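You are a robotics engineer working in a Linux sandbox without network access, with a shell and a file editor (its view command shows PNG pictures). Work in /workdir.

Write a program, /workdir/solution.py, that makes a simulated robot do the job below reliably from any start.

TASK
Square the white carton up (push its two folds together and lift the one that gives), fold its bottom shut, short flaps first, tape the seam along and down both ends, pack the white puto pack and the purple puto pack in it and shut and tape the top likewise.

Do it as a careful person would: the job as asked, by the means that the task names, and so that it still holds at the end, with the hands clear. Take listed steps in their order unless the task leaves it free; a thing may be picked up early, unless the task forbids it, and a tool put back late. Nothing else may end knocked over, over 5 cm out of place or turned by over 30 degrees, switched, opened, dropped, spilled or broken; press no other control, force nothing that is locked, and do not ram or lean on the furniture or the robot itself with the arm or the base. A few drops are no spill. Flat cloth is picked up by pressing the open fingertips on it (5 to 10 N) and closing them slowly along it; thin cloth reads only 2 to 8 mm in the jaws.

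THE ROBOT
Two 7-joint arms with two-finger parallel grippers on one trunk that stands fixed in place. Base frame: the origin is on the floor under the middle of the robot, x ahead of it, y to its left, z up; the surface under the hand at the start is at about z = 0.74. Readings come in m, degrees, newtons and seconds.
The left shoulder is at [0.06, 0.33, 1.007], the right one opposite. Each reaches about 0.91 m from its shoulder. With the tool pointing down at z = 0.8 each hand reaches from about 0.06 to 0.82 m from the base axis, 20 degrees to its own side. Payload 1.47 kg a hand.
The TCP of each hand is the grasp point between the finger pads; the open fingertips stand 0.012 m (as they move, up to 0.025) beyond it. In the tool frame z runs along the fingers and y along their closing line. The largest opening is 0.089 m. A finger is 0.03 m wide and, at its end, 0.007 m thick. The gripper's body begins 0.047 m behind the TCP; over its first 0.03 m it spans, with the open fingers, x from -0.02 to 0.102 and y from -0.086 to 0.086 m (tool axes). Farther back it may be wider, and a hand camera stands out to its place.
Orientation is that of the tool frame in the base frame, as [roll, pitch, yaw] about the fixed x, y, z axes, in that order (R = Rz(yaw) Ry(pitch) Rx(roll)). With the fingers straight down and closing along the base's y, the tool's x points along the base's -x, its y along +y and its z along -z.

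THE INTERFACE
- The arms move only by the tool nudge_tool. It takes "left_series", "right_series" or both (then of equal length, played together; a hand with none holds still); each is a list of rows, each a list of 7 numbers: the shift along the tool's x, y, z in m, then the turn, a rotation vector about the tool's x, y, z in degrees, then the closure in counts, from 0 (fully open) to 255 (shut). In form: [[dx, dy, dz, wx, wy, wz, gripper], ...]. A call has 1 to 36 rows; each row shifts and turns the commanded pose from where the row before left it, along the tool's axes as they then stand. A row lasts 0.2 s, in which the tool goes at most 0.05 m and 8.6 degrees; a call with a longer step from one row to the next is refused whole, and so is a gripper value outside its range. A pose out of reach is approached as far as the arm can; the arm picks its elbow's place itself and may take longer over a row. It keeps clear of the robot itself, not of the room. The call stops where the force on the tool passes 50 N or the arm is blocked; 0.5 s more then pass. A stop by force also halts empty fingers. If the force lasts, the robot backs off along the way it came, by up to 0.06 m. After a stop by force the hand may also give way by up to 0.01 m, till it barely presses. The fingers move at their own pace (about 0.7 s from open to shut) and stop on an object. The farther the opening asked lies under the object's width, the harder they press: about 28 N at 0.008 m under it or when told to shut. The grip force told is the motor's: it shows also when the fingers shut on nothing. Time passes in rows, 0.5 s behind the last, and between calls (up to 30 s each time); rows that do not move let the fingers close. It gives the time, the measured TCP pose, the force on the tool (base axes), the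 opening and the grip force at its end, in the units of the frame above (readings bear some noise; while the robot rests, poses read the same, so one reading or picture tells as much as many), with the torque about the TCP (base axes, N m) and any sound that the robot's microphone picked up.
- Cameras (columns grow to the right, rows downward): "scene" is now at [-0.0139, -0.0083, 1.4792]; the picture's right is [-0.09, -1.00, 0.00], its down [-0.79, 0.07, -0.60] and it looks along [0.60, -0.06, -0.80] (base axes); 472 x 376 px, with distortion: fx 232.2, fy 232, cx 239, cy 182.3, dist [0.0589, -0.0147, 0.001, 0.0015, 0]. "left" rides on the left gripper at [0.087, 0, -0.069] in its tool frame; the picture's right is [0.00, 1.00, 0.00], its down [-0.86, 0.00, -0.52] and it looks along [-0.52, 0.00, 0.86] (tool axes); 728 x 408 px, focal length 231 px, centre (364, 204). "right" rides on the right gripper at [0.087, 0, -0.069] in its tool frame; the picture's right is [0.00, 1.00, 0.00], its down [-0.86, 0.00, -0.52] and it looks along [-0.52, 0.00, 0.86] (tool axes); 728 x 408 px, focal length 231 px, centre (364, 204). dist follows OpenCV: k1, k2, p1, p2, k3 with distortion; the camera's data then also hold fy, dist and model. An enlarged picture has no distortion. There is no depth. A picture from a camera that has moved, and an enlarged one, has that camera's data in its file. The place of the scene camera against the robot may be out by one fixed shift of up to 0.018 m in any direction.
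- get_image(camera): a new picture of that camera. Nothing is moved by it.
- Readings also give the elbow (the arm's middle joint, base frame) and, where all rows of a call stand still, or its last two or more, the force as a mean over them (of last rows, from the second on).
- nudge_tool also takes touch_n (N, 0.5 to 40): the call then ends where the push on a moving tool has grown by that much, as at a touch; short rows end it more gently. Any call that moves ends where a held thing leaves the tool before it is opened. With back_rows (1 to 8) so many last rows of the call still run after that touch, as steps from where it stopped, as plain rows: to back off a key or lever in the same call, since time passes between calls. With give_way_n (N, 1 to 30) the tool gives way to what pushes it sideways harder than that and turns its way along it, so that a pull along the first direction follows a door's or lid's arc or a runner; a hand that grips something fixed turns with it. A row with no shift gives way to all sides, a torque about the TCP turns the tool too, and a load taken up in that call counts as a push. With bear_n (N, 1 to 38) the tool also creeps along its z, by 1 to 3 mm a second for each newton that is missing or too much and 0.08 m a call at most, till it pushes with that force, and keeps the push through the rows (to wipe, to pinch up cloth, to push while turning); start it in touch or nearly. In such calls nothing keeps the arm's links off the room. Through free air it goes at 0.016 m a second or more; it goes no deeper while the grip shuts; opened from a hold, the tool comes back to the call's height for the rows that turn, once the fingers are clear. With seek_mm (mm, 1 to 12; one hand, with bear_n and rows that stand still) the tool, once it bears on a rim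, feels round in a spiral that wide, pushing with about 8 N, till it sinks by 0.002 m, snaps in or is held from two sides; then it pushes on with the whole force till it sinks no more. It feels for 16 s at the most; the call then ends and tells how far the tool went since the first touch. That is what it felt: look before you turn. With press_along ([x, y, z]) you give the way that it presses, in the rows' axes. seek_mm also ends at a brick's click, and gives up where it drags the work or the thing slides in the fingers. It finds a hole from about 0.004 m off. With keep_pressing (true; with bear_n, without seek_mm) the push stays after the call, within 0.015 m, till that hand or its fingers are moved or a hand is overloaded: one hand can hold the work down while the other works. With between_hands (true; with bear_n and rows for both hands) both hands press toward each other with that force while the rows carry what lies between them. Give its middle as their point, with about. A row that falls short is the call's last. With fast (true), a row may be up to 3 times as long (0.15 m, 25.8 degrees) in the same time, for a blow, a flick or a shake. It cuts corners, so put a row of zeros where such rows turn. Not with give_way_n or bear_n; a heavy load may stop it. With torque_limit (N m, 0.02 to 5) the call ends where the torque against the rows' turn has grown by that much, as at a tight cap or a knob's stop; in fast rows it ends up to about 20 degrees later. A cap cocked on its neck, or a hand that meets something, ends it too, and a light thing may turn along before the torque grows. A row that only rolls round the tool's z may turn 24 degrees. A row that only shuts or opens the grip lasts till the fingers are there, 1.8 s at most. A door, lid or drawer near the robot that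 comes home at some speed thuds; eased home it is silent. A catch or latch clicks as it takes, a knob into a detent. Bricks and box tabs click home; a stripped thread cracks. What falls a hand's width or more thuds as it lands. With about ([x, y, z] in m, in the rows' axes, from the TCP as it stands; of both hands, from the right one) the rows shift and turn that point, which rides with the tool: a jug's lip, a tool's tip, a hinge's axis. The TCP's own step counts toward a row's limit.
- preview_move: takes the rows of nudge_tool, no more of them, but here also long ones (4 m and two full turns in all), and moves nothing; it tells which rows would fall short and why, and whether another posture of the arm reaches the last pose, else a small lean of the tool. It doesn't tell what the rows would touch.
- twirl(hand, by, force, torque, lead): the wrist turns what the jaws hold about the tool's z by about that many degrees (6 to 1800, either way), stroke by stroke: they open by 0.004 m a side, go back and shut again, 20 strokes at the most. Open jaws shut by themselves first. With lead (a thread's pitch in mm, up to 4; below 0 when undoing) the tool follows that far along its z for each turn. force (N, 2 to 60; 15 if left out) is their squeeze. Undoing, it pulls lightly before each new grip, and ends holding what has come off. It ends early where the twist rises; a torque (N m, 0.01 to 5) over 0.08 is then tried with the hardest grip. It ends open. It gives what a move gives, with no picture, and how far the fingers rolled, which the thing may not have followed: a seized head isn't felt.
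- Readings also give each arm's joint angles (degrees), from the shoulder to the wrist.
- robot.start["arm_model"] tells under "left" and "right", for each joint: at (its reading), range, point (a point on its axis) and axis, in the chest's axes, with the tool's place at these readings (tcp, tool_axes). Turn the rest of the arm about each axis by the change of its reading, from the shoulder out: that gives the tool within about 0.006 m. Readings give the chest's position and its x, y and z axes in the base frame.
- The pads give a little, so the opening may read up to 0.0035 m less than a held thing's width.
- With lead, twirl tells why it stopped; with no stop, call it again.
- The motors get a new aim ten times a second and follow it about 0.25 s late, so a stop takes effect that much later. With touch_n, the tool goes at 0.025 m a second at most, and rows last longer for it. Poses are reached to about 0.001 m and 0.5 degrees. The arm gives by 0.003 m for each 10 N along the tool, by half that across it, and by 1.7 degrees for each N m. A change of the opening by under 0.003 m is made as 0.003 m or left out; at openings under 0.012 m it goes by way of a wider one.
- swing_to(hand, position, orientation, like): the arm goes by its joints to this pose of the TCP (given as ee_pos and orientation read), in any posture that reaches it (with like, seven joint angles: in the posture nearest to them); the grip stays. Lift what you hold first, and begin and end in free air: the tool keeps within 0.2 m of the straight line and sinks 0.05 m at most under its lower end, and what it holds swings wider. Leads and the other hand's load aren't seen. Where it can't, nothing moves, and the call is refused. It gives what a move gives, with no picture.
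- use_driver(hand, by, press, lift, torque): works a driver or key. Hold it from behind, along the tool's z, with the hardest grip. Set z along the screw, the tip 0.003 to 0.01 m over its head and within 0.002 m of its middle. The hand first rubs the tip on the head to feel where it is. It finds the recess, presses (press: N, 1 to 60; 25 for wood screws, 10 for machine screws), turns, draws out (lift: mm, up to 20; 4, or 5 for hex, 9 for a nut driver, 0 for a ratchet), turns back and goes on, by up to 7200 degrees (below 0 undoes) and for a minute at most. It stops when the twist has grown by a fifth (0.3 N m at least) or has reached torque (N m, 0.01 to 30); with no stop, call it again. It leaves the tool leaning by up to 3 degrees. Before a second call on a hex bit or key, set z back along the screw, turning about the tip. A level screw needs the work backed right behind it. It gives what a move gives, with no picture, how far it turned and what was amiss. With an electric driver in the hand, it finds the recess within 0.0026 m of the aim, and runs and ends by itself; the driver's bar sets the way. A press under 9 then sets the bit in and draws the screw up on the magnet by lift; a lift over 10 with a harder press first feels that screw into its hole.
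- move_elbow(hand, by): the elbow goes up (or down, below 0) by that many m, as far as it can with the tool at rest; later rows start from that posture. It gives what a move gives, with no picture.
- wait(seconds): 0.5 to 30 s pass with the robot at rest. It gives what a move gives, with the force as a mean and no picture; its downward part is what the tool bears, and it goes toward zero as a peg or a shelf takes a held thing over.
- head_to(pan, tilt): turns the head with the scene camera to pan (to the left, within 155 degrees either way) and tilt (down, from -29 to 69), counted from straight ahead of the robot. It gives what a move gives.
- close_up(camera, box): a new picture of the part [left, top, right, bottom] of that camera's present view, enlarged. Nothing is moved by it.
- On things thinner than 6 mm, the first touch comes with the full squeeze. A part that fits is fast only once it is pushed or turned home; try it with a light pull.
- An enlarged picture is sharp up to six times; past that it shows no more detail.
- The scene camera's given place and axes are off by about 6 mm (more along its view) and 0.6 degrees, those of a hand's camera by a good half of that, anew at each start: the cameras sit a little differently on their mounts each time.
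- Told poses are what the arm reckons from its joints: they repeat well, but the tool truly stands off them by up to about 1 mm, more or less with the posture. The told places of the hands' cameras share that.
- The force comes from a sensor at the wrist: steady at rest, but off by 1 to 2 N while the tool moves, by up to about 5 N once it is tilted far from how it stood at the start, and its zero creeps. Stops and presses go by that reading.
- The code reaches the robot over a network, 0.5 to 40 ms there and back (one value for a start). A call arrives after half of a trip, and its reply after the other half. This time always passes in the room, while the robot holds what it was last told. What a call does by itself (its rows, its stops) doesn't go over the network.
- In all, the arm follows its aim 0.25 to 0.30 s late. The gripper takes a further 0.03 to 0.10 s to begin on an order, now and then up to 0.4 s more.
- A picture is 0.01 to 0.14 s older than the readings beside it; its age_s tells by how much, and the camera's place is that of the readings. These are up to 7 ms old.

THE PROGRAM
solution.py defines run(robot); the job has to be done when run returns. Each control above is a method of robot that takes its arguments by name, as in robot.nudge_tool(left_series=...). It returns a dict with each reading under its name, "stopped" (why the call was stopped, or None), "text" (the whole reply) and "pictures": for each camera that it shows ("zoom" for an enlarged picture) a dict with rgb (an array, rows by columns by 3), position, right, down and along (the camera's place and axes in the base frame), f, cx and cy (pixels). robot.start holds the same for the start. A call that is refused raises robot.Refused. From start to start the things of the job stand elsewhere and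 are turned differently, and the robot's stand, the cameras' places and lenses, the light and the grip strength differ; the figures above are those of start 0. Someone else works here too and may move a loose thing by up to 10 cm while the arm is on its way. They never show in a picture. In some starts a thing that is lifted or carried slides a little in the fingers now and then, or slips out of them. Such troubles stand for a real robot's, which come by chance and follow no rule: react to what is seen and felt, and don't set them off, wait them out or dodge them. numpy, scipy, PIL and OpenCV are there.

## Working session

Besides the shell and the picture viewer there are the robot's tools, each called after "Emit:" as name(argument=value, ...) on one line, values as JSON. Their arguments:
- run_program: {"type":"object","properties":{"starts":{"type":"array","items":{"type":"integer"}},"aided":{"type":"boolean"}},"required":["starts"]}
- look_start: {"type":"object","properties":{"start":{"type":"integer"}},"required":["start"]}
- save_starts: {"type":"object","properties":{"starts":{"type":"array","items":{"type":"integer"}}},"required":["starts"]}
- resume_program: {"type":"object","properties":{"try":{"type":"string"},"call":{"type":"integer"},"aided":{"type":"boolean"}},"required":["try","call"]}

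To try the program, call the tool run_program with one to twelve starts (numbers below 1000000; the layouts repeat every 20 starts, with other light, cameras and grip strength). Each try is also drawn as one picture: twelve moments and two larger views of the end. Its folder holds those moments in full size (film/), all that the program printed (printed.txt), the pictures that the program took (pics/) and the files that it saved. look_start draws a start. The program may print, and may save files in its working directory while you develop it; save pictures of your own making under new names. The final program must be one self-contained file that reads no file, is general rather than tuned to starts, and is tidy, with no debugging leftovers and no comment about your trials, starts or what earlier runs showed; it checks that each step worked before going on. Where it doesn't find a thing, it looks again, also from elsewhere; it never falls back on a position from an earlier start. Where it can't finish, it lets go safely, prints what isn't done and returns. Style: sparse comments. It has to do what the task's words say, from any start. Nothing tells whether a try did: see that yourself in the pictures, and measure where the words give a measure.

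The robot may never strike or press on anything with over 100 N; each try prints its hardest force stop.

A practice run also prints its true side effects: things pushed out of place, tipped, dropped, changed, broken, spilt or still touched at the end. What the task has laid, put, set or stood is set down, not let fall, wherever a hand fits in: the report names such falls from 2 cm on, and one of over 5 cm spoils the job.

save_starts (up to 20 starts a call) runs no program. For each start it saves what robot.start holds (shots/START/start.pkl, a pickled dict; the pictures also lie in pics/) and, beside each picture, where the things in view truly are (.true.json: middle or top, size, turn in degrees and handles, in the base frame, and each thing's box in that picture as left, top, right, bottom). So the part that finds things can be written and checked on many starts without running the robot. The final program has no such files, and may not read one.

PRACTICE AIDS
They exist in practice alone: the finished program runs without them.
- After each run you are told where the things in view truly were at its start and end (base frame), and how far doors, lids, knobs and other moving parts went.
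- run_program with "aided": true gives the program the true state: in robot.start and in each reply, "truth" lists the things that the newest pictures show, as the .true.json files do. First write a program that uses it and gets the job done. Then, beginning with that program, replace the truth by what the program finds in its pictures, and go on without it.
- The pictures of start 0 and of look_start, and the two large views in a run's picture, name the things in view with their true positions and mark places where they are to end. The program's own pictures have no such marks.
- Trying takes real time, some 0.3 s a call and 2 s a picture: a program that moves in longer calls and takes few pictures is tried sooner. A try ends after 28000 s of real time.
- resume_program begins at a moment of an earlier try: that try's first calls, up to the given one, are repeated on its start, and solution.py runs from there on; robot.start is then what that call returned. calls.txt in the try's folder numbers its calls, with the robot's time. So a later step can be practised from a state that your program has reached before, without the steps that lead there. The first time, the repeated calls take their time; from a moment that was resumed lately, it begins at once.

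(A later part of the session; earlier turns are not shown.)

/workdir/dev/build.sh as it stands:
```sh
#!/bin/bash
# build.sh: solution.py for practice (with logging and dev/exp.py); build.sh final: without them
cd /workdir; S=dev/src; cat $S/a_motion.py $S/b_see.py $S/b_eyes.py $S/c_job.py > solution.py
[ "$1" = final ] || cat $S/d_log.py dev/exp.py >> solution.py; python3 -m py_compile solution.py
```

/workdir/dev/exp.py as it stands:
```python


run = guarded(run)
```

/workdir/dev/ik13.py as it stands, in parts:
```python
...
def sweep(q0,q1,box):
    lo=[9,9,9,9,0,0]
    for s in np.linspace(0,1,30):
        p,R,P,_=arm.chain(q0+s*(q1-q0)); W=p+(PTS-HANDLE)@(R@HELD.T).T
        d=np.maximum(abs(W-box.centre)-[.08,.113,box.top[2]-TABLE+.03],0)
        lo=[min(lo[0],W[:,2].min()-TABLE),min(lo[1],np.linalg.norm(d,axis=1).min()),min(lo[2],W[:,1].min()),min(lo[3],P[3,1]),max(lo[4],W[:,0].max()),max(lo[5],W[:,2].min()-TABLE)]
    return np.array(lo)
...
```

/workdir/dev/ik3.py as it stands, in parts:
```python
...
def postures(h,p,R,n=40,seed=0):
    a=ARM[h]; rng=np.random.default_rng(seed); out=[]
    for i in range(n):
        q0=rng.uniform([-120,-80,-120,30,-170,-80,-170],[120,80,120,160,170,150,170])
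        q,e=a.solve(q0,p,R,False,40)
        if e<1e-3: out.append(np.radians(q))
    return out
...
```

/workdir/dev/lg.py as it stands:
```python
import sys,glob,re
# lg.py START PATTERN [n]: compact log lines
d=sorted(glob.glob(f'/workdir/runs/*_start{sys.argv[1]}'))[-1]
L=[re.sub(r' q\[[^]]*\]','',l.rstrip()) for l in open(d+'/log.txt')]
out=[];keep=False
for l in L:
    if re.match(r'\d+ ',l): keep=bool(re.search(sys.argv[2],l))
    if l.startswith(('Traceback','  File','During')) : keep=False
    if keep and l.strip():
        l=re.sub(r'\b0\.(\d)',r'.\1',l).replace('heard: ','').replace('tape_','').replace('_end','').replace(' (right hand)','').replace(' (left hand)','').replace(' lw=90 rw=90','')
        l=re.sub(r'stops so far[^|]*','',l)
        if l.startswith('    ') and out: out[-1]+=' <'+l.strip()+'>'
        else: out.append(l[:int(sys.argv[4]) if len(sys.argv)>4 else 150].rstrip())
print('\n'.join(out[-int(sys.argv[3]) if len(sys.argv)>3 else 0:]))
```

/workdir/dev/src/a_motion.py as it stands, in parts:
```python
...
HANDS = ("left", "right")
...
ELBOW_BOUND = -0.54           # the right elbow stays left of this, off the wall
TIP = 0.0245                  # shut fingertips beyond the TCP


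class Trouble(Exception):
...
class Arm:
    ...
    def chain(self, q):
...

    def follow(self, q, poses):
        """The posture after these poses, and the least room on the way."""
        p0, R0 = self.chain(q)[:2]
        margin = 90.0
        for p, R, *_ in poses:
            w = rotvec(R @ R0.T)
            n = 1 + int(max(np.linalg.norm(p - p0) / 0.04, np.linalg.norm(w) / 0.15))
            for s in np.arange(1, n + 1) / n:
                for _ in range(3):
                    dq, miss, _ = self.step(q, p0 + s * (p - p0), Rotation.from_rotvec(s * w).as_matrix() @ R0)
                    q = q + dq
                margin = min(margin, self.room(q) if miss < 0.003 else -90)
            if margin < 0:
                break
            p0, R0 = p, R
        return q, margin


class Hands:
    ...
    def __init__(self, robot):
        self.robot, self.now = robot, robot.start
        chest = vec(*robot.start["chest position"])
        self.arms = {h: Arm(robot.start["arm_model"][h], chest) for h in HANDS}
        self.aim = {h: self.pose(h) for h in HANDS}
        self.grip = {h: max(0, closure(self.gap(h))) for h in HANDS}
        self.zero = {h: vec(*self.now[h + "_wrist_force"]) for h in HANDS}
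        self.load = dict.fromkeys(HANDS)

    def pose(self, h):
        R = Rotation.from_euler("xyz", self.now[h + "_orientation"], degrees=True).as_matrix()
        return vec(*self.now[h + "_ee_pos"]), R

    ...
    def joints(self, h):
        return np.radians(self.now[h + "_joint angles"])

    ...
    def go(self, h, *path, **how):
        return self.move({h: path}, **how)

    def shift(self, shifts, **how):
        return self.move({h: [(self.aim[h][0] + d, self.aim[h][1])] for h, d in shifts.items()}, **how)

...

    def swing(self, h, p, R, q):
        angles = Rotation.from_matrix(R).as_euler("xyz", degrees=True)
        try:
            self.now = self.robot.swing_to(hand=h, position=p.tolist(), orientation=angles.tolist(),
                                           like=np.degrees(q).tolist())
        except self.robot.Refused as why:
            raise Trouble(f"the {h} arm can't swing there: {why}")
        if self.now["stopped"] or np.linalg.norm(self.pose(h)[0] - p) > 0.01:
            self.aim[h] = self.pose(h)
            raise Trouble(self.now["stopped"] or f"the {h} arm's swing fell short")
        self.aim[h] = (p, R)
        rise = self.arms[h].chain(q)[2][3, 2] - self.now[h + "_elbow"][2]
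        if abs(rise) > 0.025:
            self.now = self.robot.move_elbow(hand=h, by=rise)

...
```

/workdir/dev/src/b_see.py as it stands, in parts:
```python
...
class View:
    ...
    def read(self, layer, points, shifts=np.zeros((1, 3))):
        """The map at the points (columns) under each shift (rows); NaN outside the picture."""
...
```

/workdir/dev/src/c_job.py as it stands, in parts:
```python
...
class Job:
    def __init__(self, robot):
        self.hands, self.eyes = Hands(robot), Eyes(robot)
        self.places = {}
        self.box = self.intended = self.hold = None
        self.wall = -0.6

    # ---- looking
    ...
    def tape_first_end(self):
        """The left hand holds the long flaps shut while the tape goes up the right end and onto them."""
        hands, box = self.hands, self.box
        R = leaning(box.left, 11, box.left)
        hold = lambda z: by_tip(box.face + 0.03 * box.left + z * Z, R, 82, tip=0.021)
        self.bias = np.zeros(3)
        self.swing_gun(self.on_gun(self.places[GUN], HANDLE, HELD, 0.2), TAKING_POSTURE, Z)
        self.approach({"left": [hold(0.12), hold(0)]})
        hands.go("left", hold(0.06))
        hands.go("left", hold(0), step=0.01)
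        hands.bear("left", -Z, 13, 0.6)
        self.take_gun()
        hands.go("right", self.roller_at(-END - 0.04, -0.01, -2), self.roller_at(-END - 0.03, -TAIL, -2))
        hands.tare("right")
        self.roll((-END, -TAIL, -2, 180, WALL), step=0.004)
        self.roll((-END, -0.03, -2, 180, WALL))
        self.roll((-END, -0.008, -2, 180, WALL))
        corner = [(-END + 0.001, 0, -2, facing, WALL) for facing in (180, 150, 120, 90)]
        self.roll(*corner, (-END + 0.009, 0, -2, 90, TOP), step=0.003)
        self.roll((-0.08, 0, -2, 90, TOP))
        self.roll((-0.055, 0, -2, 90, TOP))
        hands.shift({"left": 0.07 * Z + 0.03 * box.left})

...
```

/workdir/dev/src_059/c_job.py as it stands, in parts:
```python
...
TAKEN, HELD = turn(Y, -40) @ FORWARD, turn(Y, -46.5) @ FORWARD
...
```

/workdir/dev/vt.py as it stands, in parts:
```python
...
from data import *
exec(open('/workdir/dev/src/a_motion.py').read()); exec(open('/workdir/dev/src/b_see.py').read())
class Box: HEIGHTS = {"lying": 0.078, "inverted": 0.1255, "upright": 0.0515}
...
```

```bash
cd /workdir && dev/build.sh && time python3 dev/fake.py 3 4 7 10 15 0 && cat dev/ik3.py | head -60
```

```text
3 665s 28 swings  [('clr', -0.094, 'fing-wall', 'right', 'look:684'), ('clr', -0.078, 'cam-wall', 'right', 'swing_gun:1099')]
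4 652s 25 swings  [('clr', -0.082, 'fing-wall', 'right', 'look:684'), ('clr', -0.072, 'cam-wall', 'right', 'swing_gun:1099')]
7 624s 24 swings  [('clr', -0.074, 'fing-wall', 'right', 'look:684'), ('clr', -0.0, 'fore-wall', 'right', 'approach:696'), ('clr', -0.07, 'cam-wall', 'right', 'swing_gun:1099'), ('clr', -0.0, 'fore-wall', 'right', 'tape_first_end:1167'), ('clr', 0.001, 'fore-wall', 'right', 'grip_gun:993'), ('clr', 0.004, 'fore-wall', 'right', 'take_gun:1110')]
10 648s 24 swings  [('clr', -0.084, 'fing-wall', 'right', 'look:684'), ('clr', -0.078, 'cam-wall', 'right', 'swing_gun:1099')]
15 656s 25 swings  [('clr', -0.03, 'fing-wall', 'right', 'look:684'), ('clr', -0.026, 'cam-wall', 'right', 'swing_gun:1099')]
0 663s 26 swings  [('clr', 0.005, 'fing-wall', 'right', 'look:684')]
import sys; sys.path.insert(0,'dev')
from lib1 import *
import pickle
ST=pickle.load(open('/workdir/shots/0/start.pkl','rb'))
ARM={h:Arm(ST['arm_model'][h]) for h in HANDS}
def segd(a,b,c,d,n=9):
    s=np.linspace(0,1,n)[:,None]; P=a+s*(b-a); u=d-c; k=np.clip((P-c)@u/(u@u+1e-12),0,1)[:,None]
    return np.linalg.norm(P-c-k*u,axis=1).min()
def caps(h,q):
    p,R,P,J=ARM[h].fk(q); A=J[3:].T
    sh=V(.06,.33*S[h],1.007); el=P[3]; w=p-0.247*R[:,2]
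    k=sh+A[2]*((el-sh)@A[2]); f0=P[4]+A[4]*((el-P[4])@A[4]); f1=P[4]+A[4]*((w-P[4])@A[4])
    return dict(up=(sh,k,.06),el=(k,f0,.06),fore=(f0,f1,.048),wr=(f1,w,.048),hand=(w,p-.09*R[:,2],.048),cam=(p+R@V(.09,0,-.08),p+R@V(.04,0,-.16),.022),fing=(p-.07*R[:,2],p+.01*R[:,2],.025))
MAST=(V(-.08,0,.7),V(-.08,0,1.5),.03)
def clear(h,q,wall=-.66):
    c=caps(h,q); m=[]
    for n,(a,b,r) in c.items():
        m.append((segd(a,b,*MAST[:2])-r-MAST[2],n+'-mast'))
        m.append((min(a[1],b[1])-r-wall,n+'-wall'))
        if n in('up','el','fore','wr'): m.append((min(a[2],b[2])-r-.76,n+'-table'))
        if n in('fore','wr','hand','cam'):
            for s in(1,-1): m.append((segd(a,b,V(.06,.33*s,.74),V(.06,.33*s,1.007))-r-.065,n+'-base'))
        if n in('hand','cam'): m.append((segd(a,b,*c['up'][:2])-r-.06,n+'-up'))
    return min(m)
def track(h,q,path,step=0.03):
    a=ARM[h]; Q=[]; p0,R0=a.fk(q)[:2]; worst=0
    for p,R in path:
        rv=Rot.from_matrix(R@R0.T).as_rotvec(); n=int(max(1,np.linalg.norm(p-p0)/step,np.linalg.norm(rv)/0.12))+1
        for k in range(1,n+1):
            pk=p0+(p-p0)*k/n; Rk=Rot.from_rotvec(rv*k/n).as_matrix()@R0
            for _ in range(2):
                e,J,P=a.err(q,pk,Rk); q=q+J.T@np.linalg.solve(J@J.T+1e-4*np.eye(6),e)
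            Q.append(q); worst=max(worst,np.linalg.norm(e))
        p0,R0=p,R
    return np.array(Q),worst
def postures(h,p,R,n=40,seed=0):
    a=ARM[h]; rng=np.random.default_rng(seed); out=[]
    for i in range(n):
        q0=rng.uniform([-120,-80,-120,30,-170,-80,-170],[120,80,120,160,170,150,170])
        q,e=a.solve(q0,p,R,False,40)
        if e<1e-3: out.append(np.radians(q))
    return out
def margin(h,Q):
    L=ARM[h].lim; m=np.degrees(np.minimum(Q-L[:,0],L[:,1]-Q)); return m.min(),int(m.min(0).argmin())+1
def tape_path(C,al,top,p2=326):
    v=Rz(al)@X; t=np.cross(Z,v); T=V(C[0],C[1],top)
    return [gun(T+x*t+z*Z,psi,v) for x,z,psi in ((-.15,.05,268),(-.125,-.065,268),(-.125,.012,268),(-.05,.012,268),(0,.012,285),(.05,.012,305),(.125,.012,p2),(.125,-.07,p2),(.125,-.07,298),(.16,.05,298))]
if __name__=='__main__':
  for x in map(float,sys.argv[1:]):
   for y in (-.25,-.15,-.05,.05):
    o=f'{x} {y:5.2f}'
    for al in (0,15,30,45,60):
      path=tape_path((x,y),al,.9165); best=(-9,)
      for q in postures('right',*path[0],n=24):
        Q,w=track('right',q,path)
        m,j=margin('right',Q); c=min(clear('right',k) for k in Q[::3]) if m>-20 else (-1,'')
        sc=min(m/500,c[0],0.05-w*5)
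        if sc>best[0]: best=(sc,m,j,c,np.degrees(q).round(),np.degrees(Q[-8]).round())
      if len(best)>1: print(x,y,al,f'{best[0]:.3f} J{best[2]} {best[1]:.0f} {best[3][0]:.3f} {best[3][1]}',best[4],best[5],flush=True)
real	0m58.659s
user	1m52.115s
sys	0m1.402s
```

```bash
cd /workdir && python3 - <<'E'
import re
p='dev/src/a_motion.py'; s=open(p).read()
s=s.replace('''    def follow(self, q, poses):''','''    def sweep(self, q0, q1):
        """How far to the right the hand gets in a swing between two postures."""
        poses = [self.chain(q)[:2] for q in np.linspace(q0, q1, 12)[1:-1]]
        return min((p + R @ part)[1] - 0.03 for p, R in poses for part in (0.02 * Z, CAMERA))

    def follow(self, q, poses):''')
s=s.replace('''TIP = 0.0245                  # shut fingertips beyond the TCP
''','''TIP = 0.0245                  # shut fingertips beyond the TCP
CAMERA = np.array([0.09, 0, -0.08])
''')
s=s.replace('''        self.load = dict.fromkeys(HANDS)
''','''        self.load = dict.fromkeys(HANDS)
        self.wall = -0.6
''')
s=s.replace('''    def swing(self, h, p, R, q):
        angles''','''    def swing(self, h, p, R, q):
        """Changes to the posture by the joints, further left if the hand would come near the wall."""
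        lack = self.wall + 0.03 - self.arms[h].sweep(self.joints(h), q)
        if lack > 0 and max(p[1], self.aim[h][0][1]) < -0.3:
            aside = (lack + 0.02) * Y
            self.shift({h: aside})
            self.swing(h, p + aside, R, self.arms[h].follow(q, [(p + aside, R)])[0])
            self.go(h, (p, R))
            return
        angles''')
open(p,'w').write(s)
p='dev/src/c_job.py'; s=open(p).read()
s=s.replace("        self.wall = -0.6\n","").replace("self.wall","self.hands.wall")
s=s.replace("self.hands.wall = self.eyes","hands.wall = self.eyes")
s=s.replace("max(-0.5, self.hands.wall + 0.16)), 5.0)","max(-0.5, hands.wall + 0.18)), 3.0)")
s=s.replace("HANDLE, HELD, 0.2), TAKING","HANDLE, HELD, 0.24), TAKING")
open(p,'w').write(s)
E
dev/build.sh && time python3 dev/fake.py 3 4 7 10 15 0; grep -n -B2 -A2 "SW" /tmp/fake7.txt | grep -E "swing_gun|look" | cut -c1-170 | head -30
```

```text
3 676s 32 swings  []
4 664s 29 swings  []
7 662s 28 swings  []
10 659s 28 swings  []
15 667s 29 swings  []
0 671s 30 swings  []
5-13 look:698 l[0.5198 0.1399 1.08 ] F[0 0 0] q[15 -0 1 101 15 76 103] r[0.5198 -0.3801 1.08 ] F[0 0 0] q[-32 -1 18 100 15 85 74]  
71-163 look:698 l[0.48 0.17 1.08] F[0 0 0] q[-14 -10 24 110 19 77 97] r[0.48 -0.35 1.08] F[0 0 0] q[-19 -10 7 110 16 84 76]  
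82:195 look:698 SW r[0.48 -0.35 1.0801] F[0 0 0] q[-8 -10 -3 110 14 83 77]  
83-198 look:698 l[0.48 0.17 1.08] F[0 0 0] q[-16 -11 26 110 20 77 96] r[0.48 -0.35 1.08] F[0 0 0] q[-8 -10 -3 110 14 83 77]  
91:220 look:698 SW r[0.48 -0.35 1.0801] F[0 0 0] q[-8 -10 -3 110 14 83 77]  
92-221 look:698 r[0.48 -0.35 1.08] F[0 0 0] q[-8 -10 -3 110 14 83 77]  
102-240 look:698 l[0.4998 0.1 1.08 ] F[0 0 0] q[-7 -2 28 103 16 74 107] r[0.4998 -0.42 1.08 ] F[0 0 0] q[-5 -3 -13 101 14 86 70]  
103-241 swing_gun:1113 r[0.4998 -0.3065 1.08 ] F[0 0 0]  
104:245 swing_gun:1113 SW r[0.521 -0.3615 1.0095] F[0 0 0] q[-48 -14 25 133 -121 -27 110]  
105-247 swing_gun:1113 r[0.521 -0.475 1.0094] F[0 0 0]  
106:247 swing_gun:1113 SW r[0.521 -0.475 1.0094] F[0 0 0] q[-52 -3 13 125 -120 -34 94]  
114:262 swing_gun:1113 SW r[0.5004 -0.3734 1.1553] F[0 0 0] q[ 42 -48 -36 135 -41 45 -155]  
157:334 look:698 SW l[0.4998 0.1 1.0801] F[0 0 0] q[11 -2 11 103 15 74 108]  
158-336 look:698 r[0.4848 -0.3536 1.0418] F[0 0 0]  
159:340 look:698 SW r[0.4998 -0.2967 1.0801] F[0 0 0] q[-3 -7 -1 108 15 81 84]  
160-341 look:698 r[0.4998 -0.42 1.08 ] F[0 0 0]  
161:341 look:698 SW r[0.4998 -0.42 1.08 ] F[0 0 0] q[-10 -2 -9 101 14 86 70]  
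162-342 look:698 l[0.4998 0.1 1.08 ] F[0 0 0] q[11 -2 11 103 15 74 108] r[0.4998 -0.42 1.08 ] F[0 0 0] q[-10 -2 -9 101 14 86 70]  
195:413 look:698 SW l[0.48 0.17 1.0801] F[0 0 0] q[ 8 -9 5 110 16 76 99]  
209:445 look:698 SW l[0.48 0.17 1.0801] F[0 0 0] q[ 8 -9 5 110 16 76 99]  
215-465 look:698 l[0.48 0.17 1.08] F[0 0 0] q[ 8 -9 5 110 16 76 99] r[0.48 -0.35 1.08] F[0 0 0] q[34 -13 -40 110 6 82 84]  
226:497 look:698 SW r[0.48 -0.35 1.0801] F[0 0 0] q[-8 -10 -3 110 14 83 77]  
227-500 look:698 l[0.48 0.17 1.08] F[0 0 0] q[ 7 -9 6 110 16 76 99] r[0.48 -0.35 1.08] F[0 0 0] q[-8 -10 -3 110 14 83 77]  
235:523 look:698 SW r[0.48 -0.35 1.0801] F[0 0 0] q[-8 -10 -3 110 14 83 77]  
236-524 look:698 r[0.48 -0.35 1.08] F[0 0 0] q[-8 -10 -3 110 14 83 77]  
246-543 look:698 l[0.4998 0.1 1.08 ] F[0 0 0] q[17 -2 4 103 15 74 108] r[0.4998 -0.42 1.08 ] F[0 0 0] q[-4 -3 -15 101 14 86 70]  
247-544 swing_gun:1113 r[0.4998 -0.3066 1.08 ] F[0 0 0]  
248:548 swing_gun:1113 SW r[0.521 -0.3616 1.0095] F[0 0 0] q[-48 -14 25 133 -121 -27 110]  
249-549 swing_gun:1113 r[0.521 -0.475 1.0094] F[0 0 0]  
250:549 swing_gun:1113 SW r[0.521 -0.475 1.0094] F[0 0 0] q[-52 -3 13 125 -120 -34 94]  
real	0m59.381s
user	1m49.688s
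sys	0m1.338s
```

```bash
cd /workdir && cat > dev/ev.sh <<'E'
#!/bin/bash
# ev.sh RUN[_startN] [width]: troubles, sounds and in-hand poses of each start
case $1 in *_*) P=/workdir/runs/$1;; *) P="/workdir/runs/$1_start*";; esac
for d in $P; do echo "== ${d##*/}"; grep -E "^[A-Za-z][A-Za-z_ ]+: |^The carton|heard: [^r]|^solution.Trouble|^Trouble" $d/log.txt | sed 's/ q\[[^]]*\]//; s/\b0\./\./g; s/ [rl]\[[^]]*\]//; s/!! heard://; s/  */ /g; s/; the commanded pose.*//; s/stopped in row [0-9]* //; s/ e\[[^]]*\]//' | cut -c1-${2:-110} | tr '\n' ';' ; echo; done
E
```

```text
(no output)
```

Emit:
run_program(starts=[20,27,25,34], aided=true)

```text
start 20: the program ran to its end; ended at 694 s after 425 calls; force stops 0; side effects: none; picture: runs/061_start20/film.png
truly, at the start (base frame, m): white carton middle [0.485, -0.153, 0.741], turned -102.0 degrees; white puto pack middle [0.525, 0.056, 0.762], turned -4.0 degrees; white carton inside top [0.442, -0.143, 0.818], turned -102.0 degrees; purple puto pack middle [0.614, 0.177, 0.762], turned -11.0 degrees; white carton back top flap middle [0.539, -0.318, 0.75], turned to 0.0 degrees (shut 90.0, open 0.0); white carton front top flap middle [0.571, -0.171, 0.741], turned to 0.0 degrees (shut 90.0, open 0.0); white carton left top flap middle [0.575, -0.136, 0.748], turned to 0.0 degrees (shut 90.0, open 0.0); white carton back wall middle [0.453, -0.299, 0.75], turned to 178.0 degrees (shut 90.0, open 0.0); red tape gun middle [0.6, -0.454, 0.769], turned 28.0 degrees; white carton left wall middle [0.493, -0.118, 0.748], turned to 2.0 degrees (shut 90.0, open 0.0); white carton back bottom flap middle [0.368, -0.281, 0.75], turned to 0.0 degrees (shut 90.0, open 0.0); white carton front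 bottom flap middle [0.399, -0.134, 0.741], turned to 0.0 degrees (shut 90.0, open 0.0); white carton left bottom flap middle [0.41, -0.1, 0.748], turned to 0.0 degrees (shut 90.0, open 0.0); carton leaflet middle [0.916, -0.057, 0.873], turned -100.0 degrees; steamer cloth middle [0.872, 0.315, 0.767], its own corners [[0.794, 0.368, 0.743], [0.761, 0.264, 0.742], [0.906, 0.244, 0.74], [0.9, 0.453, 0.787]], 25% lying open
truly, at the end (base frame, m): white carton middle [0.371, -0.147, 0.865], turned -90.0 degrees; white puto pack middle [0.422, 0.34, 0.762], turned 0.0 degrees; white carton inside top [0.447, -0.147, 0.91], turned -90.0 degrees; purple puto pack middle [0.421, 0.48, 0.762], turned 0.0 degrees; white carton back bottom flap middle [0.494, -0.147, 0.938], turned to 52.7 degrees (shut 90.0, open 0.0); white carton front bottom flap middle [0.401, -0.147, 0.938], turned to 52.7 degrees (shut 90.0, open 0.0); white carton left bottom flap middle [0.447, -0.074, 0.914], turned to 87.3 degrees (shut 90.0, open 0.0); white carton right bottom flap middle [0.447, -0.221, 0.914], turned to 87.3 degrees (shut 90.0, open 0.0); white carton left wall middle [0.447, -0.036, 0.865], turned to 89.9 degrees (shut 90.0, open 0.0); white carton back wall middle [0.524, -0.147, 0.865], turned to 90.1 degrees (shut 90.0, open 0.0); white carton right wall middle [0.447, -0.259, 0.865], turned to 89.9 degrees (shut 90.0, open 0.0); white carton left top flap middle [0.447, -0.036, 0.781], turned to -0.0 degrees (shut 90.0, open 0.0); white carton front top flap middle [0.371, -0.147, 0.778], turned to 1.0 degrees (shut 90.0, open 0.0); white carton back top flap middle [0.523, -0.147, 0.778], turned to 0.8 degrees (shut 90.0, open 0.0); white carton right top flap middle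 [0.447, -0.259, 0.781], turned to 0.0 degrees (shut 90.0, open 0.0); red tape gun middle [0.526, -0.5, 0.769], turned 3.0 degrees
truly, parts that move: white carton back top flap turns from 90 (shut) to 0 (open) degrees: 0 at the start, 0 to 2.9 on the way, 0.8 at the end; white carton front top flap turns from 90 (shut) to 0 (open) degrees: 0 at the start, -1.1 to 1.2 on the way, 1 at the end; white carton left top flap turns from 90 (shut) to 0 (open) degrees: 0 at the start, 0 to 0 on the way, -0 at the end; white carton back wall turns from 90 (shut) to 0 (open) degrees: 178 at the start, 45 to 178 on the way, 90.1 at the end; white carton left wall turns from 90 (shut) to 0 (open) degrees: 2 at the start, 2 to 135 on the way, 89.9 at the end; white carton back bottom flap turns from 90 (shut) to 0 (open) degrees: 0 at the start, 0 to 90.3 on the way, 52.7 at the end; white carton front bottom flap turns from 90 (shut) to 0 (open) degrees: 0 at the start, 0 to 90.3 on the way, 52.7 at the end; white carton left bottom flap turns from 90 (shut) to 0 (open) degrees: 0 at the start, 0 to 109.8 on the way, 87.3 at the end

start 27: the program ran to its end; ended at 650 s after 392 calls; force stops 0; side effects: none; picture: runs/061_start27/film.png
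truly, at the start (base frame, m): white puto pack middle [0.481, 0.16, 0.762], turned 176.0 degrees; white carton inside top [0.494, -0.036, 0.818], turned -103.0 degrees; purple puto pack middle [0.483, 0.319, 0.762], turned -67.0 degrees; white carton back bottom flap middle [0.417, -0.172, 0.75], turned to 0.0 degrees (shut 90.0, open 0.0); white carton back wall middle [0.503, -0.192, 0.75], turned to 178.0 degrees (shut 90.0, open 0.0); white carton front bottom flap middle [0.452, -0.026, 0.741], turned to 0.0 degrees (shut 90.0, open 0.0); white carton left bottom flap middle [0.463, 0.008, 0.748], turned to 0.0 degrees (shut 90.0, open 0.0); white carton left wall middle [0.545, -0.012, 0.748], turned to 2.0 degrees (shut 90.0, open 0.0); white carton back top flap middle [0.588, -0.212, 0.75], turned to 0.0 degrees (shut 90.0, open 0.0); white carton front top flap middle [0.623, -0.066, 0.741], turned to 0.0 degrees (shut 90.0, open 0.0); white carton left top flap middle [0.627, -0.031, 0.748], turned to 0.0 degrees (shut 90.0, open 0.0); red tape gun middle [0.578, -0.459, 0.769], turned 16.0 degrees
truly, at the end (base frame, m): white carton middle [0.425, -0.148, 0.865], turned -90.0 degrees; white puto pack middle [0.455, 0.34, 0.762], turned 180.0 degrees; white carton inside top [0.501, -0.148, 0.91], turned -90.0 degrees; purple puto pack middle [0.454, 0.48, 0.762], turned 0.0 degrees; white carton front bottom flap middle [0.455, -0.148, 0.938], turned to 52.7 degrees (shut 90.0, open 0.0); white carton back bottom flap middle [0.548, -0.148, 0.938], turned to 52.7 degrees (shut 90.0, open 0.0); white carton left bottom flap middle [0.501, -0.074, 0.914], turned to 87.3 degrees (shut 90.0, open 0.0); white carton right bottom flap middle [0.502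, -0.221, 0.914], turned to 87.3 degrees (shut 90.0, open 0.0); white carton left wall middle [0.501, -0.036, 0.865], turned to 89.9 degrees (shut 90.0, open 0.0); white carton back wall middle [0.578, -0.148, 0.865], turned to 90.1 degrees (shut 90.0, open 0.0); white carton right wall middle [0.502, -0.259, 0.865], turned to 89.9 degrees (shut 90.0, open 0.0); white carton left top flap middle [0.501, -0.036, 0.781], turned to -0.0 degrees (shut 90.0, open 0.0); white carton front top flap middle [0.425, -0.148, 0.778], turned to 0.5 degrees (shut 90.0, open 0.0); white carton right top flap middle [0.502, -0.259, 0.781], turned to -0.0 degrees (shut 90.0, open 0.0); red tape gun middle [0.556, -0.469, 0.786], turned 7.0 degrees; carton leaflet middle [0.835, 0.035, 0.873], turned -92.0 degrees
truly, parts that move: white carton back bottom flap turns from 90 (shut) to 0 (open) degrees: 0 at the start, 0 to 90.3 on the way, 52.7 at the end; white carton back wall turns from 90 (shut) to 0 (open) degrees: 178 at the start, 45.2 to 178 on the way, 90.1 at the end; white carton front bottom flap turns from 90 (shut) to 0 (open) degrees: 0 at the start, 0 to 90.3 on the way, 52.7 at the end; white carton left bottom flap turns from 90 (shut) to 0 (open) degrees: 0 at the start, 0 to 115.8 on the way, 87.3 at the end; white carton left wall turns from 90 (shut) to 0 (open) degrees: 2 at the start, 2 to 134.8 on the way, 89.9 at the end; white carton back top flap turns from 90 (shut) to 0 (open) degrees: 0 at the start, -0.1 to 3.4 on the way, 1.1 at the end; white carton front top flap turns from 90 (shut) to 0 (open) degrees: 0 at the start, -1.6 to 1.6 on the way, 0.5 at the end; white carton left top flap turns from 90 (shut) to 0 (open) degrees: 0 at the start, 0 to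 0 on the way, -0 at the end

start 25: the program ran to its end; ended at 665 s after 400 calls; force stops 0; side effects: none; picture: runs/061_start25/film.png
truly, at the start (base frame, m): white carton middle [0.361, -0.173, 0.741], turned -100.0 degrees; white puto pack middle [0.523, 0.027, 0.762], turned -173.0 degrees; white carton inside top [0.317, -0.165, 0.818], turned -100.0 degrees; purple puto pack middle [0.358, 0.167, 0.762], turned -153.0 degrees; white carton back wall middle [0.336, -0.32, 0.75], turned to 178.0 degrees (shut 90.0, open 0.0); white carton back top flap middle [0.423, -0.335, 0.75], turned to 0.0 degrees (shut 90.0, open 0.0); white carton front top flap middle [0.448, -0.188, 0.741], turned to 0.0 degrees (shut 90.0, open 0.0); white carton left wall middle [0.367, -0.138, 0.748], turned to 2.0 degrees (shut 90.0, open 0.0); white carton left top flap middle [0.451, -0.153, 0.748], turned to 0.0 degrees (shut 90.0, open 0.0); white carton back bottom flap middle [0.249, -0.306, 0.75], turned to 0.0 degrees (shut 90.0, open 0.0); white carton front bottom flap middle [0.275, -0.158, 0.741], turned to 0.0 degrees (shut 90.0, open 0.0); white carton left bottom flap middle [0.284, -0.124, 0.748], turned to 0.0 degrees (shut 90.0, open 0.0); carton leaflet middle [0.747, -0.157, 0.873], turned -89.0 degrees
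truly, at the end (base frame, m): white carton middle [0.33, -0.145, 0.865], turned -89.0 degrees; white puto pack middle [0.386, 0.433, 0.768], turned -173.0 degrees; white carton inside top [0.407, -0.144, 0.91], turned -89.0 degrees; purple puto pack middle [0.383, 0.528, 0.762], turned -167.0 degrees; white carton front bottom flap middle [0.361, -0.145, 0.938], turned to 52.7 degrees (shut 90.0, open 0.0); white carton back bottom flap middle [0.453, -0.144, 0.938], turned to 52.6 degrees (shut 90.0, open 0.0); white carton left bottom flap middle [0.406, -0.071, 0.914], turned to 87.3 degrees (shut 90.0, open 0.0); white carton right bottom flap middle [0.408, -0.218, 0.914], turned to 87.3 degrees (shut 90.0, open 0.0); white carton left wall middle [0.406, -0.033, 0.865], turned to 89.8 degrees (shut 90.0, open 0.0); white carton back wall middle [0.484, -0.144, 0.865], turned to 90.2 degrees (shut 90.0, open 0.0); white carton right wall middle [0.408, -0.256, 0.865], turned to 89.8 degrees (shut 90.0, open 0.0); white carton left top flap middle [0.406, -0.033, 0.781], turned to -0.0 degrees (shut 90.0, open 0.0); white carton front top flap middle [0.331, -0.145, 0.778], turned to 1.0 degrees (shut 90.0, open 0.0); white carton back top flap middle [0.483, -0.144, 0.778], turned to 1.0 degrees (shut 90.0, open 0.0); white carton right top flap middle [0.408, -0.256, 0.781], turned to 0.0 degrees (shut 90.0, open 0.0); red tape gun middle [0.486, -0.499, 0.769], turned 4.0 degrees
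truly, parts that move: white carton back wall turns from 90 (shut) to 0 (open) degrees: 178 at the start, 45.1 to 178 on the way, 90.2 at the end; white carton back top flap turns from 90 (shut) to 0 (open) degrees: 0 at the start, 0 to 3 on the way, 1 at the end; white carton front top flap turns from 90 (shut) to 0 (open) degrees: 0 at the start, -1 to 1.4 on the way, 1 at the end; white carton left wall turns from 90 (shut) to 0 (open) degrees: 2 at the start, 2 to 134.9 on the way, 89.8 at the end; white carton left top flap turns from 90 (shut) to 0 (open) degrees: 0 at the start, 0 to 0 on the way, -0 at the end; white carton back bottom flap turns from 90 (shut) to 0 (open) degrees: 0 at the start, 0 to 90.3 on the way, 52.6 at the end; white carton front bottom flap turns from 90 (shut) to 0 (open) degrees: 0 at the start, 0 to 90.3 on the way, 52.7 at the end; white carton left bottom flap turns from 90 (shut) to 0 (open) degrees: 0 at the start, 0 to 116.9 on the way, 87.3 at the end

start 34: the program ran to its end; ended at 295 s after 226 calls; force stops 0; side effects: none; picture: runs/061_start34/film.png
truly, at the start (base frame, m): white puto pack middle [0.502, -0.014, 0.762], turned -31.0 degrees; white carton inside top [0.319, -0.3, 0.818], turned -16.0 degrees; purple puto pack middle [0.39, 0.118, 0.762], turned -1.0 degrees; white carton back bottom flap middle [0.451, -0.383, 0.75], turned to 0.0 degrees (shut 90.0, open 0.0); white carton back wall middle [0.476, -0.299, 0.75], turned to 178.0 degrees (shut 90.0, open 0.0); white carton front bottom flap middle [0.307, -0.342, 0.741], turned to 0.0 degrees (shut 90.0, open 0.0); red tape gun middle [0.383, -0.612, 0.769], turned 16.0 degrees; white carton back top flap middle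 [0.5, -0.215, 0.75], turned to 0.0 degrees (shut 90.0, open 0.0); white carton left bottom flap middle [0.274, -0.329, 0.748], turned to 0.0 degrees (shut 90.0, open 0.0); white carton left wall middle [0.298, -0.247, 0.748], turned to 2.0 degrees (shut 90.0, open 0.0); white carton front top flap middle [0.356, -0.173, 0.741], turned to 0.0 degrees (shut 90.0, open 0.0); white carton left top flap middle [0.322, -0.166, 0.748], turned to 0.0 degrees (shut 90.0, open 0.0); carton leaflet middle [0.761, -0.111, 0.873], turned -102.0 degrees
truly, at the end (base frame, m): white puto pack middle [0.502, -0.014, 0.762], turned -31.0 degrees; white carton inside top [0.321, -0.303, 0.818], turned -13.0 degrees; purple puto pack middle [0.383, 0.479, 0.762], turned 0.0 degrees; white carton back bottom flap middle [0.458, -0.379, 0.75], turned to 0.0 degrees (shut 90.0, open 0.0); red tape gun middle [0.489, -0.499, 0.769], turned 3.0 degrees; white carton front bottom flap middle [0.312, -0.345, 0.742], turned to 0.0 degrees (shut 90.0, open 0.0); white carton back wall middle [0.477, -0.293, 0.75], turned to 178.0 degrees (shut 90.0, open 0.0); white carton back top flap middle [0.497, -0.207, 0.75], turned to 0.0 degrees (shut 90.0, open 0.0); white carton left bottom flap middle [0.278, -0.334, 0.748], turned to 0.0 degrees (shut 90.0, open 0.0); white carton front top flap middle [0.351, -0.174, 0.742], turned to 0.0 degrees (shut 90.0, open 0.0); white carton left top flap middle [0.316, -0.17, 0.748], turned to 0.0 degrees (shut 90.0, open 0.0); white carton left wall middle [0.297, -0.252, 0.748], turned to 2.0 degrees (shut 90.0, open 0.0); carton leaflet middle [0.761, -0.111, 0.873], turned -102.0 degrees
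truly, parts that move: white carton back bottom flap turns from 90 (shut) to 0 (open) degrees: 0 at the start, 0 to 0 on the way, 0 at the end; white carton back wall turns from 90 (shut) to 0 (open) degrees: 178 at the start, 178 to 178 on the way, 178 at the end; white carton front bottom flap turns from 90 (shut) to 0 (open) degrees: 0 at the start, 0 to 0 on the way, 0 at the end; white carton back top flap turns from 90 (shut) to 0 (open) degrees: 0 at the start, 0 to 0 on the way, 0 at the end; white carton left bottom flap turns from 90 (shut) to 0 (open) degrees: 0 at the start, 0 to 0 on the way, 0 at the end; white carton left wall turns from 90 (shut) to 0 (open) degrees: 2 at the start, 2 to 2 on the way, 2 at the end; white carton front top flap turns from 90 (shut) to 0 (open) degrees: 0 at the start, 0 to 0 on the way, 0 at the end; white carton left top flap turns from 90 (shut) to 0 (open) degrees: 0 at the start, 0 to 0 on the way, 0 at the end
```

```bash
cd /workdir; dev/ev.sh 061 90; for n in 20 34; do echo == $n; grep -E "^   V" runs/061_start$n/log.txt | sed 's/  */ /g; s/\b0\./\./g' | cut -c1-100 | head -50| tr '\n' ';'; echo; done
```

```text
== 061_start20
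tape the bottom: the right arm can't swing there: it found no way there; nothing moved;tape the bottom: the right arm can't swing there: it found no way there; nothing moved;tape the bottom: the right arm can't swing there: it found no way there; nothing moved;tape the bottom: the right arm can't swing there: it found no way there; nothing moved;tape the bottom: the right arm can't swing there: it found no way there; nothing moved;tape the bottom: the right arm can't swing there: it found no way there; nothing moved;Not done: tape the bottom (gave up after 6 tries), nor the steps after it.;
== 061_start25
tape the bottom: the right arm can't swing there: it found no way there; nothing moved;tape the bottom: the right arm can't swing there: it found no way there; nothing moved;tape the bottom: the right arm can't swing there: it found no way there; nothing moved;tape the bottom: the right arm can't swing there: it found no way there; nothing moved;tape the bottom: the right arm can't swing there: it found no way there; nothing moved;tape the bottom: the right arm can't swing there: it found no way there; nothing moved;Not done: tape the bottom (gave up after 6 tries), nor the steps after it.;
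== 061_start27
tape the bottom: the right arm can't swing there: it found no way there; nothing moved;tape the bottom: (right hand): the held thing left the tool;tape the bottom: the right arm can't swing there: it found no way there; nothing moved;tape the bottom: (right hand): the held thing left the tool;tape the bottom: (right hand): the held thing left the tool;tape the bottom: the right arm can't swing there: it found no way there; nothing moved;650 free_hand:1259 F[0 .2 -.5] thud row 14 (right hand): the held thing left the tool ;backing off: (right hand): the held thing left the tool;Not done: tape the bottom (gave up after 6 tries), nor the steps after it.;
== 061_start34
set the white pack aside: the white pack isn't seen clearly;set the white pack aside: the white pack isn't seen clearly;set the white pack aside: the white pack isn't seen clearly;set the white pack aside: the white pack isn't seen clearly;set the white pack aside: the white pack isn't seen clearly;set the white pack aside: the white pack isn't seen clearly;Not done: set the white pack aside (gave up after 6 tries), nor the steps after it.;
== 20
 V3 search flat [ .47 -.218] -12.0 err[1. 8.] .5; V4 thing white pack right [.524 .057] -4 s=.54 err[-1. 1.] 0 t0; V5 thing purple pack right [.615 .179] -11 s=.72 err[1. 2.] 0 t0; V6 thing tape gun right [ .606 -.455] 27 s=.58 err[ 6. -1.] -1 t0; V7 thing tape gun right [ .603 -.455] 27 s=.38 err[ 3. -1.] -1 t0; V7 table_end -.7352470502687734; V10 carton flat [ .468 -.229] -12.1 err[-1. -2.] .4; V10 reversed False; V11 thing tape gun right [ .603 -.455] 27 s=.41 err[ 3. -1.] -1 t0; V12 thing tape gun right [ .529 -.501] 3 s=.46 err[ 3. -2.] -0 t0; V13 thing purple pack right [.611 .18 ] -11 s=.64 err[-3. 3.] 0 t0; V14 thing purple pack right [.612 .179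] -11 s=.47 err[-2. 2.] 0 t0; V15 thing white pack right [.522 .058] -4 s=.45 err[-3. 2.] -0 t0; V16 thing white pack right [.522 .059] -4 s=.38 err[-3. 3.] -0 t0; V22 carton flat [ .452 -.129] -3.5 err[ . -1.] -.1; V28 carton lying [ .459 -.028] -3.1 err[-. -2.] .3; V34 carton inverted [ .449 -.093] .6 err[-1. -3.] .6; V40 carton inverted [ .45 -.067] .5 err[-. 10.] .5; V40 flap 65; V40 flap 75; V46 carton inverted [ .448 -.078] -.3 err[-3. 2.] .2; V46 flap 45; V52 carton inverted [ .45 -.08] -.1 err[-2. 1.] .2; V52 flap 50; V52 taped False; V53 thing tape gun right [ .529 -.501] 3 s=.47 err[ 3. -2.] -0 t0; V59 carton inverted [ .449 -.158] .0 err[-1. 1.] .3; V63 held_gun pitch .0 grip [-3. -1. -2.]; V64 held_gun pitch .0 grip [-4. -1. -2.]; V67 carton inverted [ .447 -.153] -.1 err[-2. 1.] -.1; V67 taped False; V68 thing tape gun right [ .528 -.501] 3 s=.44 err[ 3. -2.] -0 t0; V72 held_gun pitch .0 grip [-2. -1. -2.]; V73 held_gun pitch -.5 grip [-2. -1. -2.]; V76 carton inverted [ .447 -.147] .1 err[-1. 1.] -.2; V76 taped False; V77 thing tape gun right [ .529 -.501] 3 s=.44 err[ 3. -1.] -0 t0; V83 carton inverted [ .448 -.159] .6 err[-1. 3.] .3; V87 held_gun pitch .0 grip [-3. -1. -2.]; V88 held_gun pitch -.5 grip [-3. -1. -3.]; V91 carton inverted [ .447 -.154] .3 err[-1. 1.] .0; V91 taped False; V92 thing tape gun right [ .53 -.501] 3 s=.47 err[ 3. -1.] -0 t0; V96 held_gun pitch .0 grip [-3. -1. -2.]; V97 held_gun pitch -.5 grip [-3. -1. -3.]; V100 carton inverted [ .445 -.147] .5 err[-2. 2.] -.0; V100 taped False; V101 thing tape gun right [ .529 -.5 ] 2 s=.46 err[ 3. -1.] -1 t0; V107 carton inverted [ .449 -.158] .3 err[-1. 2.] .3; V111 held_gun pitch .0 grip [-3. -1. -2.];
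== 34
 V3 search flat [ .403 -.283] 72.7 err[-1. -5.] -1.0; V4 thing white pack right [ .499 -.023] -30 s=.40 err[-3. -9.] 1 t0; V5 thing purple pack right [.384 .113] -1 s=.46 err[-6. -5.] 0 t0; V6 thing tape gun right [ .425 -.558] -120 s=.26 err[42. 54.] 44 t0; V7 thing tape gun right [ .385 -.613] 14 s=.44 err[ 2. -1.] -2 t0; V7 table_end -.7852469823483332; V10 carton flat [ .404 -.283] 73.8 err[-1. -5.] .1; V10 reversed False; V11 thing tape gun right [ .385 -.614] 15 s=.51 err[ 2. -2.] -1 t0; V12 thing tape gun right [ .491 -.501] 3 s=.58 err[ 2. -2.] -0 t0; V13 thing purple pack right [.388 .116] -1 s=.35 err[-2. -2.] 0 t0; V14 thing purple pack right [.39 .117] 0 s=.26 err[ . -1.] 1 t0; V15 thing white pack right [ .501 -.017] -30 s=.29 err[-1. -3.] 1 t0; V16 thing None; V17 thing white pack right [ .499 -.016] -31 s=.44 err[-3. -2.] 0 t0; V18 thing white pack right [ .502 -.017] -30 s=.29 err[-. -3.] 1 t0; V19 thing None; V20 thing white pack right [ .499 -.016] -31 s=.42 err[-3. -2.] 0 t0; V21 thing white pack right [ .501 -.017] -30 s=.28 err[-1. -3.] 1 t0; V22 thing None; V23 thing white pack right [ .498 -.016] -31 s=.43 err[-4. -2.] 0 t0; V24 thing white pack right [ .501 -.017] -30 s=.29 err[-1. -3.] 1 t0; V25 thing None; V26 thing white pack right [ .498 -.015] -31 s=.44 err[-4. -1.] 0 t0; V29 carton flat [ .405 -.281] 77.4 err[-1. -4.] .2; V30 thing white pack right [ .502 -.017] -30 s=.28 err[-. -3.] 1 t0; V31 thing None; V32 thing white pack right [ .498 -.016] -31 s=.43 err[-4. -2.] 0 t0; V33 thing white pack right [ .501 -.017] -30 s=.28 err[-1. -3.] 1 t0; V34 thing None; V35 thing white pack right [ .499 -.016] -31 s=.44 err[-3. -2.] 0 t0; V36 thing white pack right [ .501 -.017] -30 s=.27 err[-1. -3.] 1 t0; V37 thing None; V38 thing white pack right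 [ .499 -.016] -31 s=.43 err[-3. -2.] 0 t0; V39 thing white pack right [ .501 -.017] -30 s=.27 err[-1. -3.] 1 t0; V40 thing None; V41 thing white pack right [ .499 -.016] -31 s=.44 err[-3. -2.] 0 t0; V44 carton flat [ .405 -.281] 77.2 err[-1. -4.] .1; V45 thing white pack right [ .502 -.017] -30 s=.28 err[-. -3.] 1 t0; V46 thing None; V47 thing white pack right [ .498 -.016] -31 s=.43 err[-4. -2.] 0 t0; V48 thing white pack right [ .497 -.014] -31 s=.28 err[-5. .] 0 t0; V49 thing None; V50 thing white pack right [ .499 -.016] -31 s=.44 err[-3. -2.] 0 t0; V51 thing white pack right [ .502 -.016] -30 s=.28 err[-. -2.] 1 t0; V52 thing None; V53 thing white pack right [ .499 -.016] -31 s=.43 err[-3. -2.] 0 t0; V54 thing white pack right [ .502 -.017] -30 s=.28 err[-. -3.] 1 t0; V55 thing None; V56 thing white pack right [ .499 -.016] -31 s=.43 err[-3. -2.] 0 t0;
```

```bash
cd /workdir && python3 dev/lg.py 25 'take_pack|set_pack|find' 60 170 | head -70; grep -n "def take_gun" -A32 dev/src_059/c_job.py
```

```text
17 find:683 r[.438 -.48 1.06 ] F[.3 .4 .2]
   V7 thing tape gun right [ .478 -.608] 21 s=.50 err[ 6. -2.] -1 t0
   V7 table -.7878926929140941
27 find:683 r[.438 -.609 1.06 ] F[.3 -.1 1.8]
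   V11 thing tape gun right [ .478 -.608] 22 s=.54 err[ 6. -2.] 0 t0
47 find:683 r[.451 -.501 1.061] F[.1 .6 1.5]
   V12 thing tape gun right [ .493 -.503] 3 s=.60 err[ 6. -2.] -0 t0
52 take_pack:744 l[.354 .169 .91 ] F[0 -.5 0 ]
   V13 thing purple pack right [.355 .167] 26 s=.62 err[-3.  0.] -1 t0
53 take_pack:744 l[.355 .167 .84 ] F[.2 .6 -.2]
   V14 thing purple pack right [.355 .168] 26 s=.49 err[-3.  1.] -1 t0
54 take_pack:755 l[.354 .167 .815] F[-.3 -.2 .2]
57 take_pack:756 l[.355 .166 .771] F[-.1 -.4 .2]
58 take_pack:758 l[.355 .166 .771] F[-.6 -.2 2 ]
62 set_pack:769 l[.38 .48 .83] F[-.4 -.4 -.8]
65 set_pack:770 l[.38 .479 .771] F[-.3 -.5 -.4] row 13: touch
66 set_pack:774 l[.38 .479 .771] F[-.1 -.3 .2]
68 set_pack:775 l[.38 .479 .912] F[.2 -.5 .4]
71 take_pack:744 l[.567 .033 .908] F[.3 -.4 .5]
   V15 thing white pack right [.519 .029] 7 s=.46 err[-4.  2.] -0 t0
72 take_pack:744 l[.519 .029 .909] F[-.4 -.3 -.4]
   V16 thing white pack right [.518 .028] 6 s=.45 err[-5.  1.] -1 t0
74 take_pack:744 l[.518 .028 .84 ] F[-.2 -.1 .4]
   V17 thing white pack right [.518 .028] 7 s=.36 err[-5.  1.] -0 t0
75 take_pack:755 l[.518 .028 .815] F[0 .2 -.1]
78 take_pack:756 l[.518 .028 .771] F[.2 .4 -.2]
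79 take_pack:758 l[.519 .029 .771] F[-.7 .4 .9]
83 set_pack:769 l[.38 .341 .831] F[.4 .2 -1.8]
85 set_pack:770 l[.379 .341 .804] F[0 .2 -1.6] row 7: touch
87 set_pack:769 l[.38 .41 .832] F[.1 .1 -1.7]
89 set_pack:770 l[.382 .41 .803] F[.2 .3 -1.8] row 8: touch
90 set_pack:769 l[.382 .481 .838] F[-2.6 -3.2 12.5] e[2 1 7]
91 set_pack:770 l[.381 .481 .839] F[.4 1.6 1.7] row 2: touch
92 set_pack:774 l[.379 .479 .838] F[.2 .3 -.3] e[-2 -2 -1]
94 set_pack:775 l[.381 .48 .978] F[0 .3 -.4]
299 find:683 r[.452 -.503 1.06 ] F[.4 .6 1.3]
   V54 thing tape gun right [ .492 -.502] 3 s=.57 err[ 5. -1.] -0 t0
380 find:683 r[.45 -.499 1.06 ] F[.4 .8 1.3]
   V69 thing tape gun right [ .491 -.502] 3 s=.60 err[ 6. -2.] -0 t0
434 find:683 r[.45 -.499 1.06 ] F[.1 .1 1.3]
   V78 thing tape gun right [ .492 -.502] 3 s=.61 err[ 6. -2.] -0 t0
489 find:683 r[.45 -.499 1.06 ] F[.5 .3 1.6]
   V87 thing tape gun right [ .489 -.503] 3 s=.58 err[ 5. -2.] -0 t0
566 find:683 r[.45 -.499 1.06 ] F[.5 .7 1.4]
   V102 thing tape gun right [ .49  -.504] 3 s=.56 err[ 6. -2.] -0 t0
622 find:683 r[.45 -.5 1.06] F[.2 .4 1.2]
   V111 thing tape gun right [ .489 -.501] 3 s=.57 err[ 5. -1.] -0 t0
327:    def take_gun(self):
328-        self.grip_gun(TAKEN, self.gun_pose(TAKEN, 0.3), self.carry_pose())
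329-        self.carrying = None
330-        self.hands.go("right", self.gun_pose(TAKEN, 0.3), self.carry_pose())
331-        self.carrying = self.hands.joints("right")
332-        self.eyes.gun_in_hand()
333-
334-    def put_gun(self):
335-        hands, self.gun = self.hands, self.stand
336-        hands.swing("right", *self.carry_pose(), self.carrying)
337-        self.eyes.gun_in_hand()
338-        hands.go("right", self.gun_pose(TAKEN, 0.3), self.gun_pose(HELD, 0.06), self.gun_pose(HELD, 0.03))
339-        hands.go("right", self.gun_pose(HELD, -0.004), touch=3, step=0.003)
340-        self.leave_gun()
341-
342-    # ---- taping
343-
344-    def roller_at(self, along, up, tilt):
345-        """The roller's middle over the seam; the handle tilts from upright towards the left."""
346-        box = self.box
347-        G = frame(-box.far, -sin(tilt) * box.left - cos(tilt) * Z)
348-        return box.face + along * box.left + up * Z + self.bias - G @ (ROLLER - HANDLE), G @ HELD
349-
350-    def pressing(self, along, up, tilt, facing, force):
351-        """The roller pressed on a point of the seam that faces so many degrees up from the left."""
352-        normal, limp = vec(cos(facing), sin(facing)), vec(cos(tilt - 9.5), -sin(tilt - 9.5))
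353-        give = force * (0.0005 * normal + 0.0012 * limp * (limp @ normal))
354-        return self.roller_at(*(vec(along, up) + 0.012 * normal - give), tilt)
355-
356-    def roll(self, *stops, step=0.006):
357-        """Rolls through the stops and sets the press right at the last."""
358-        hands, (*_, tilt, facing, force) = self.hands, stops[-1]
359-        normal = cos(facing) * self.box.left + sin(facing) * Z
```

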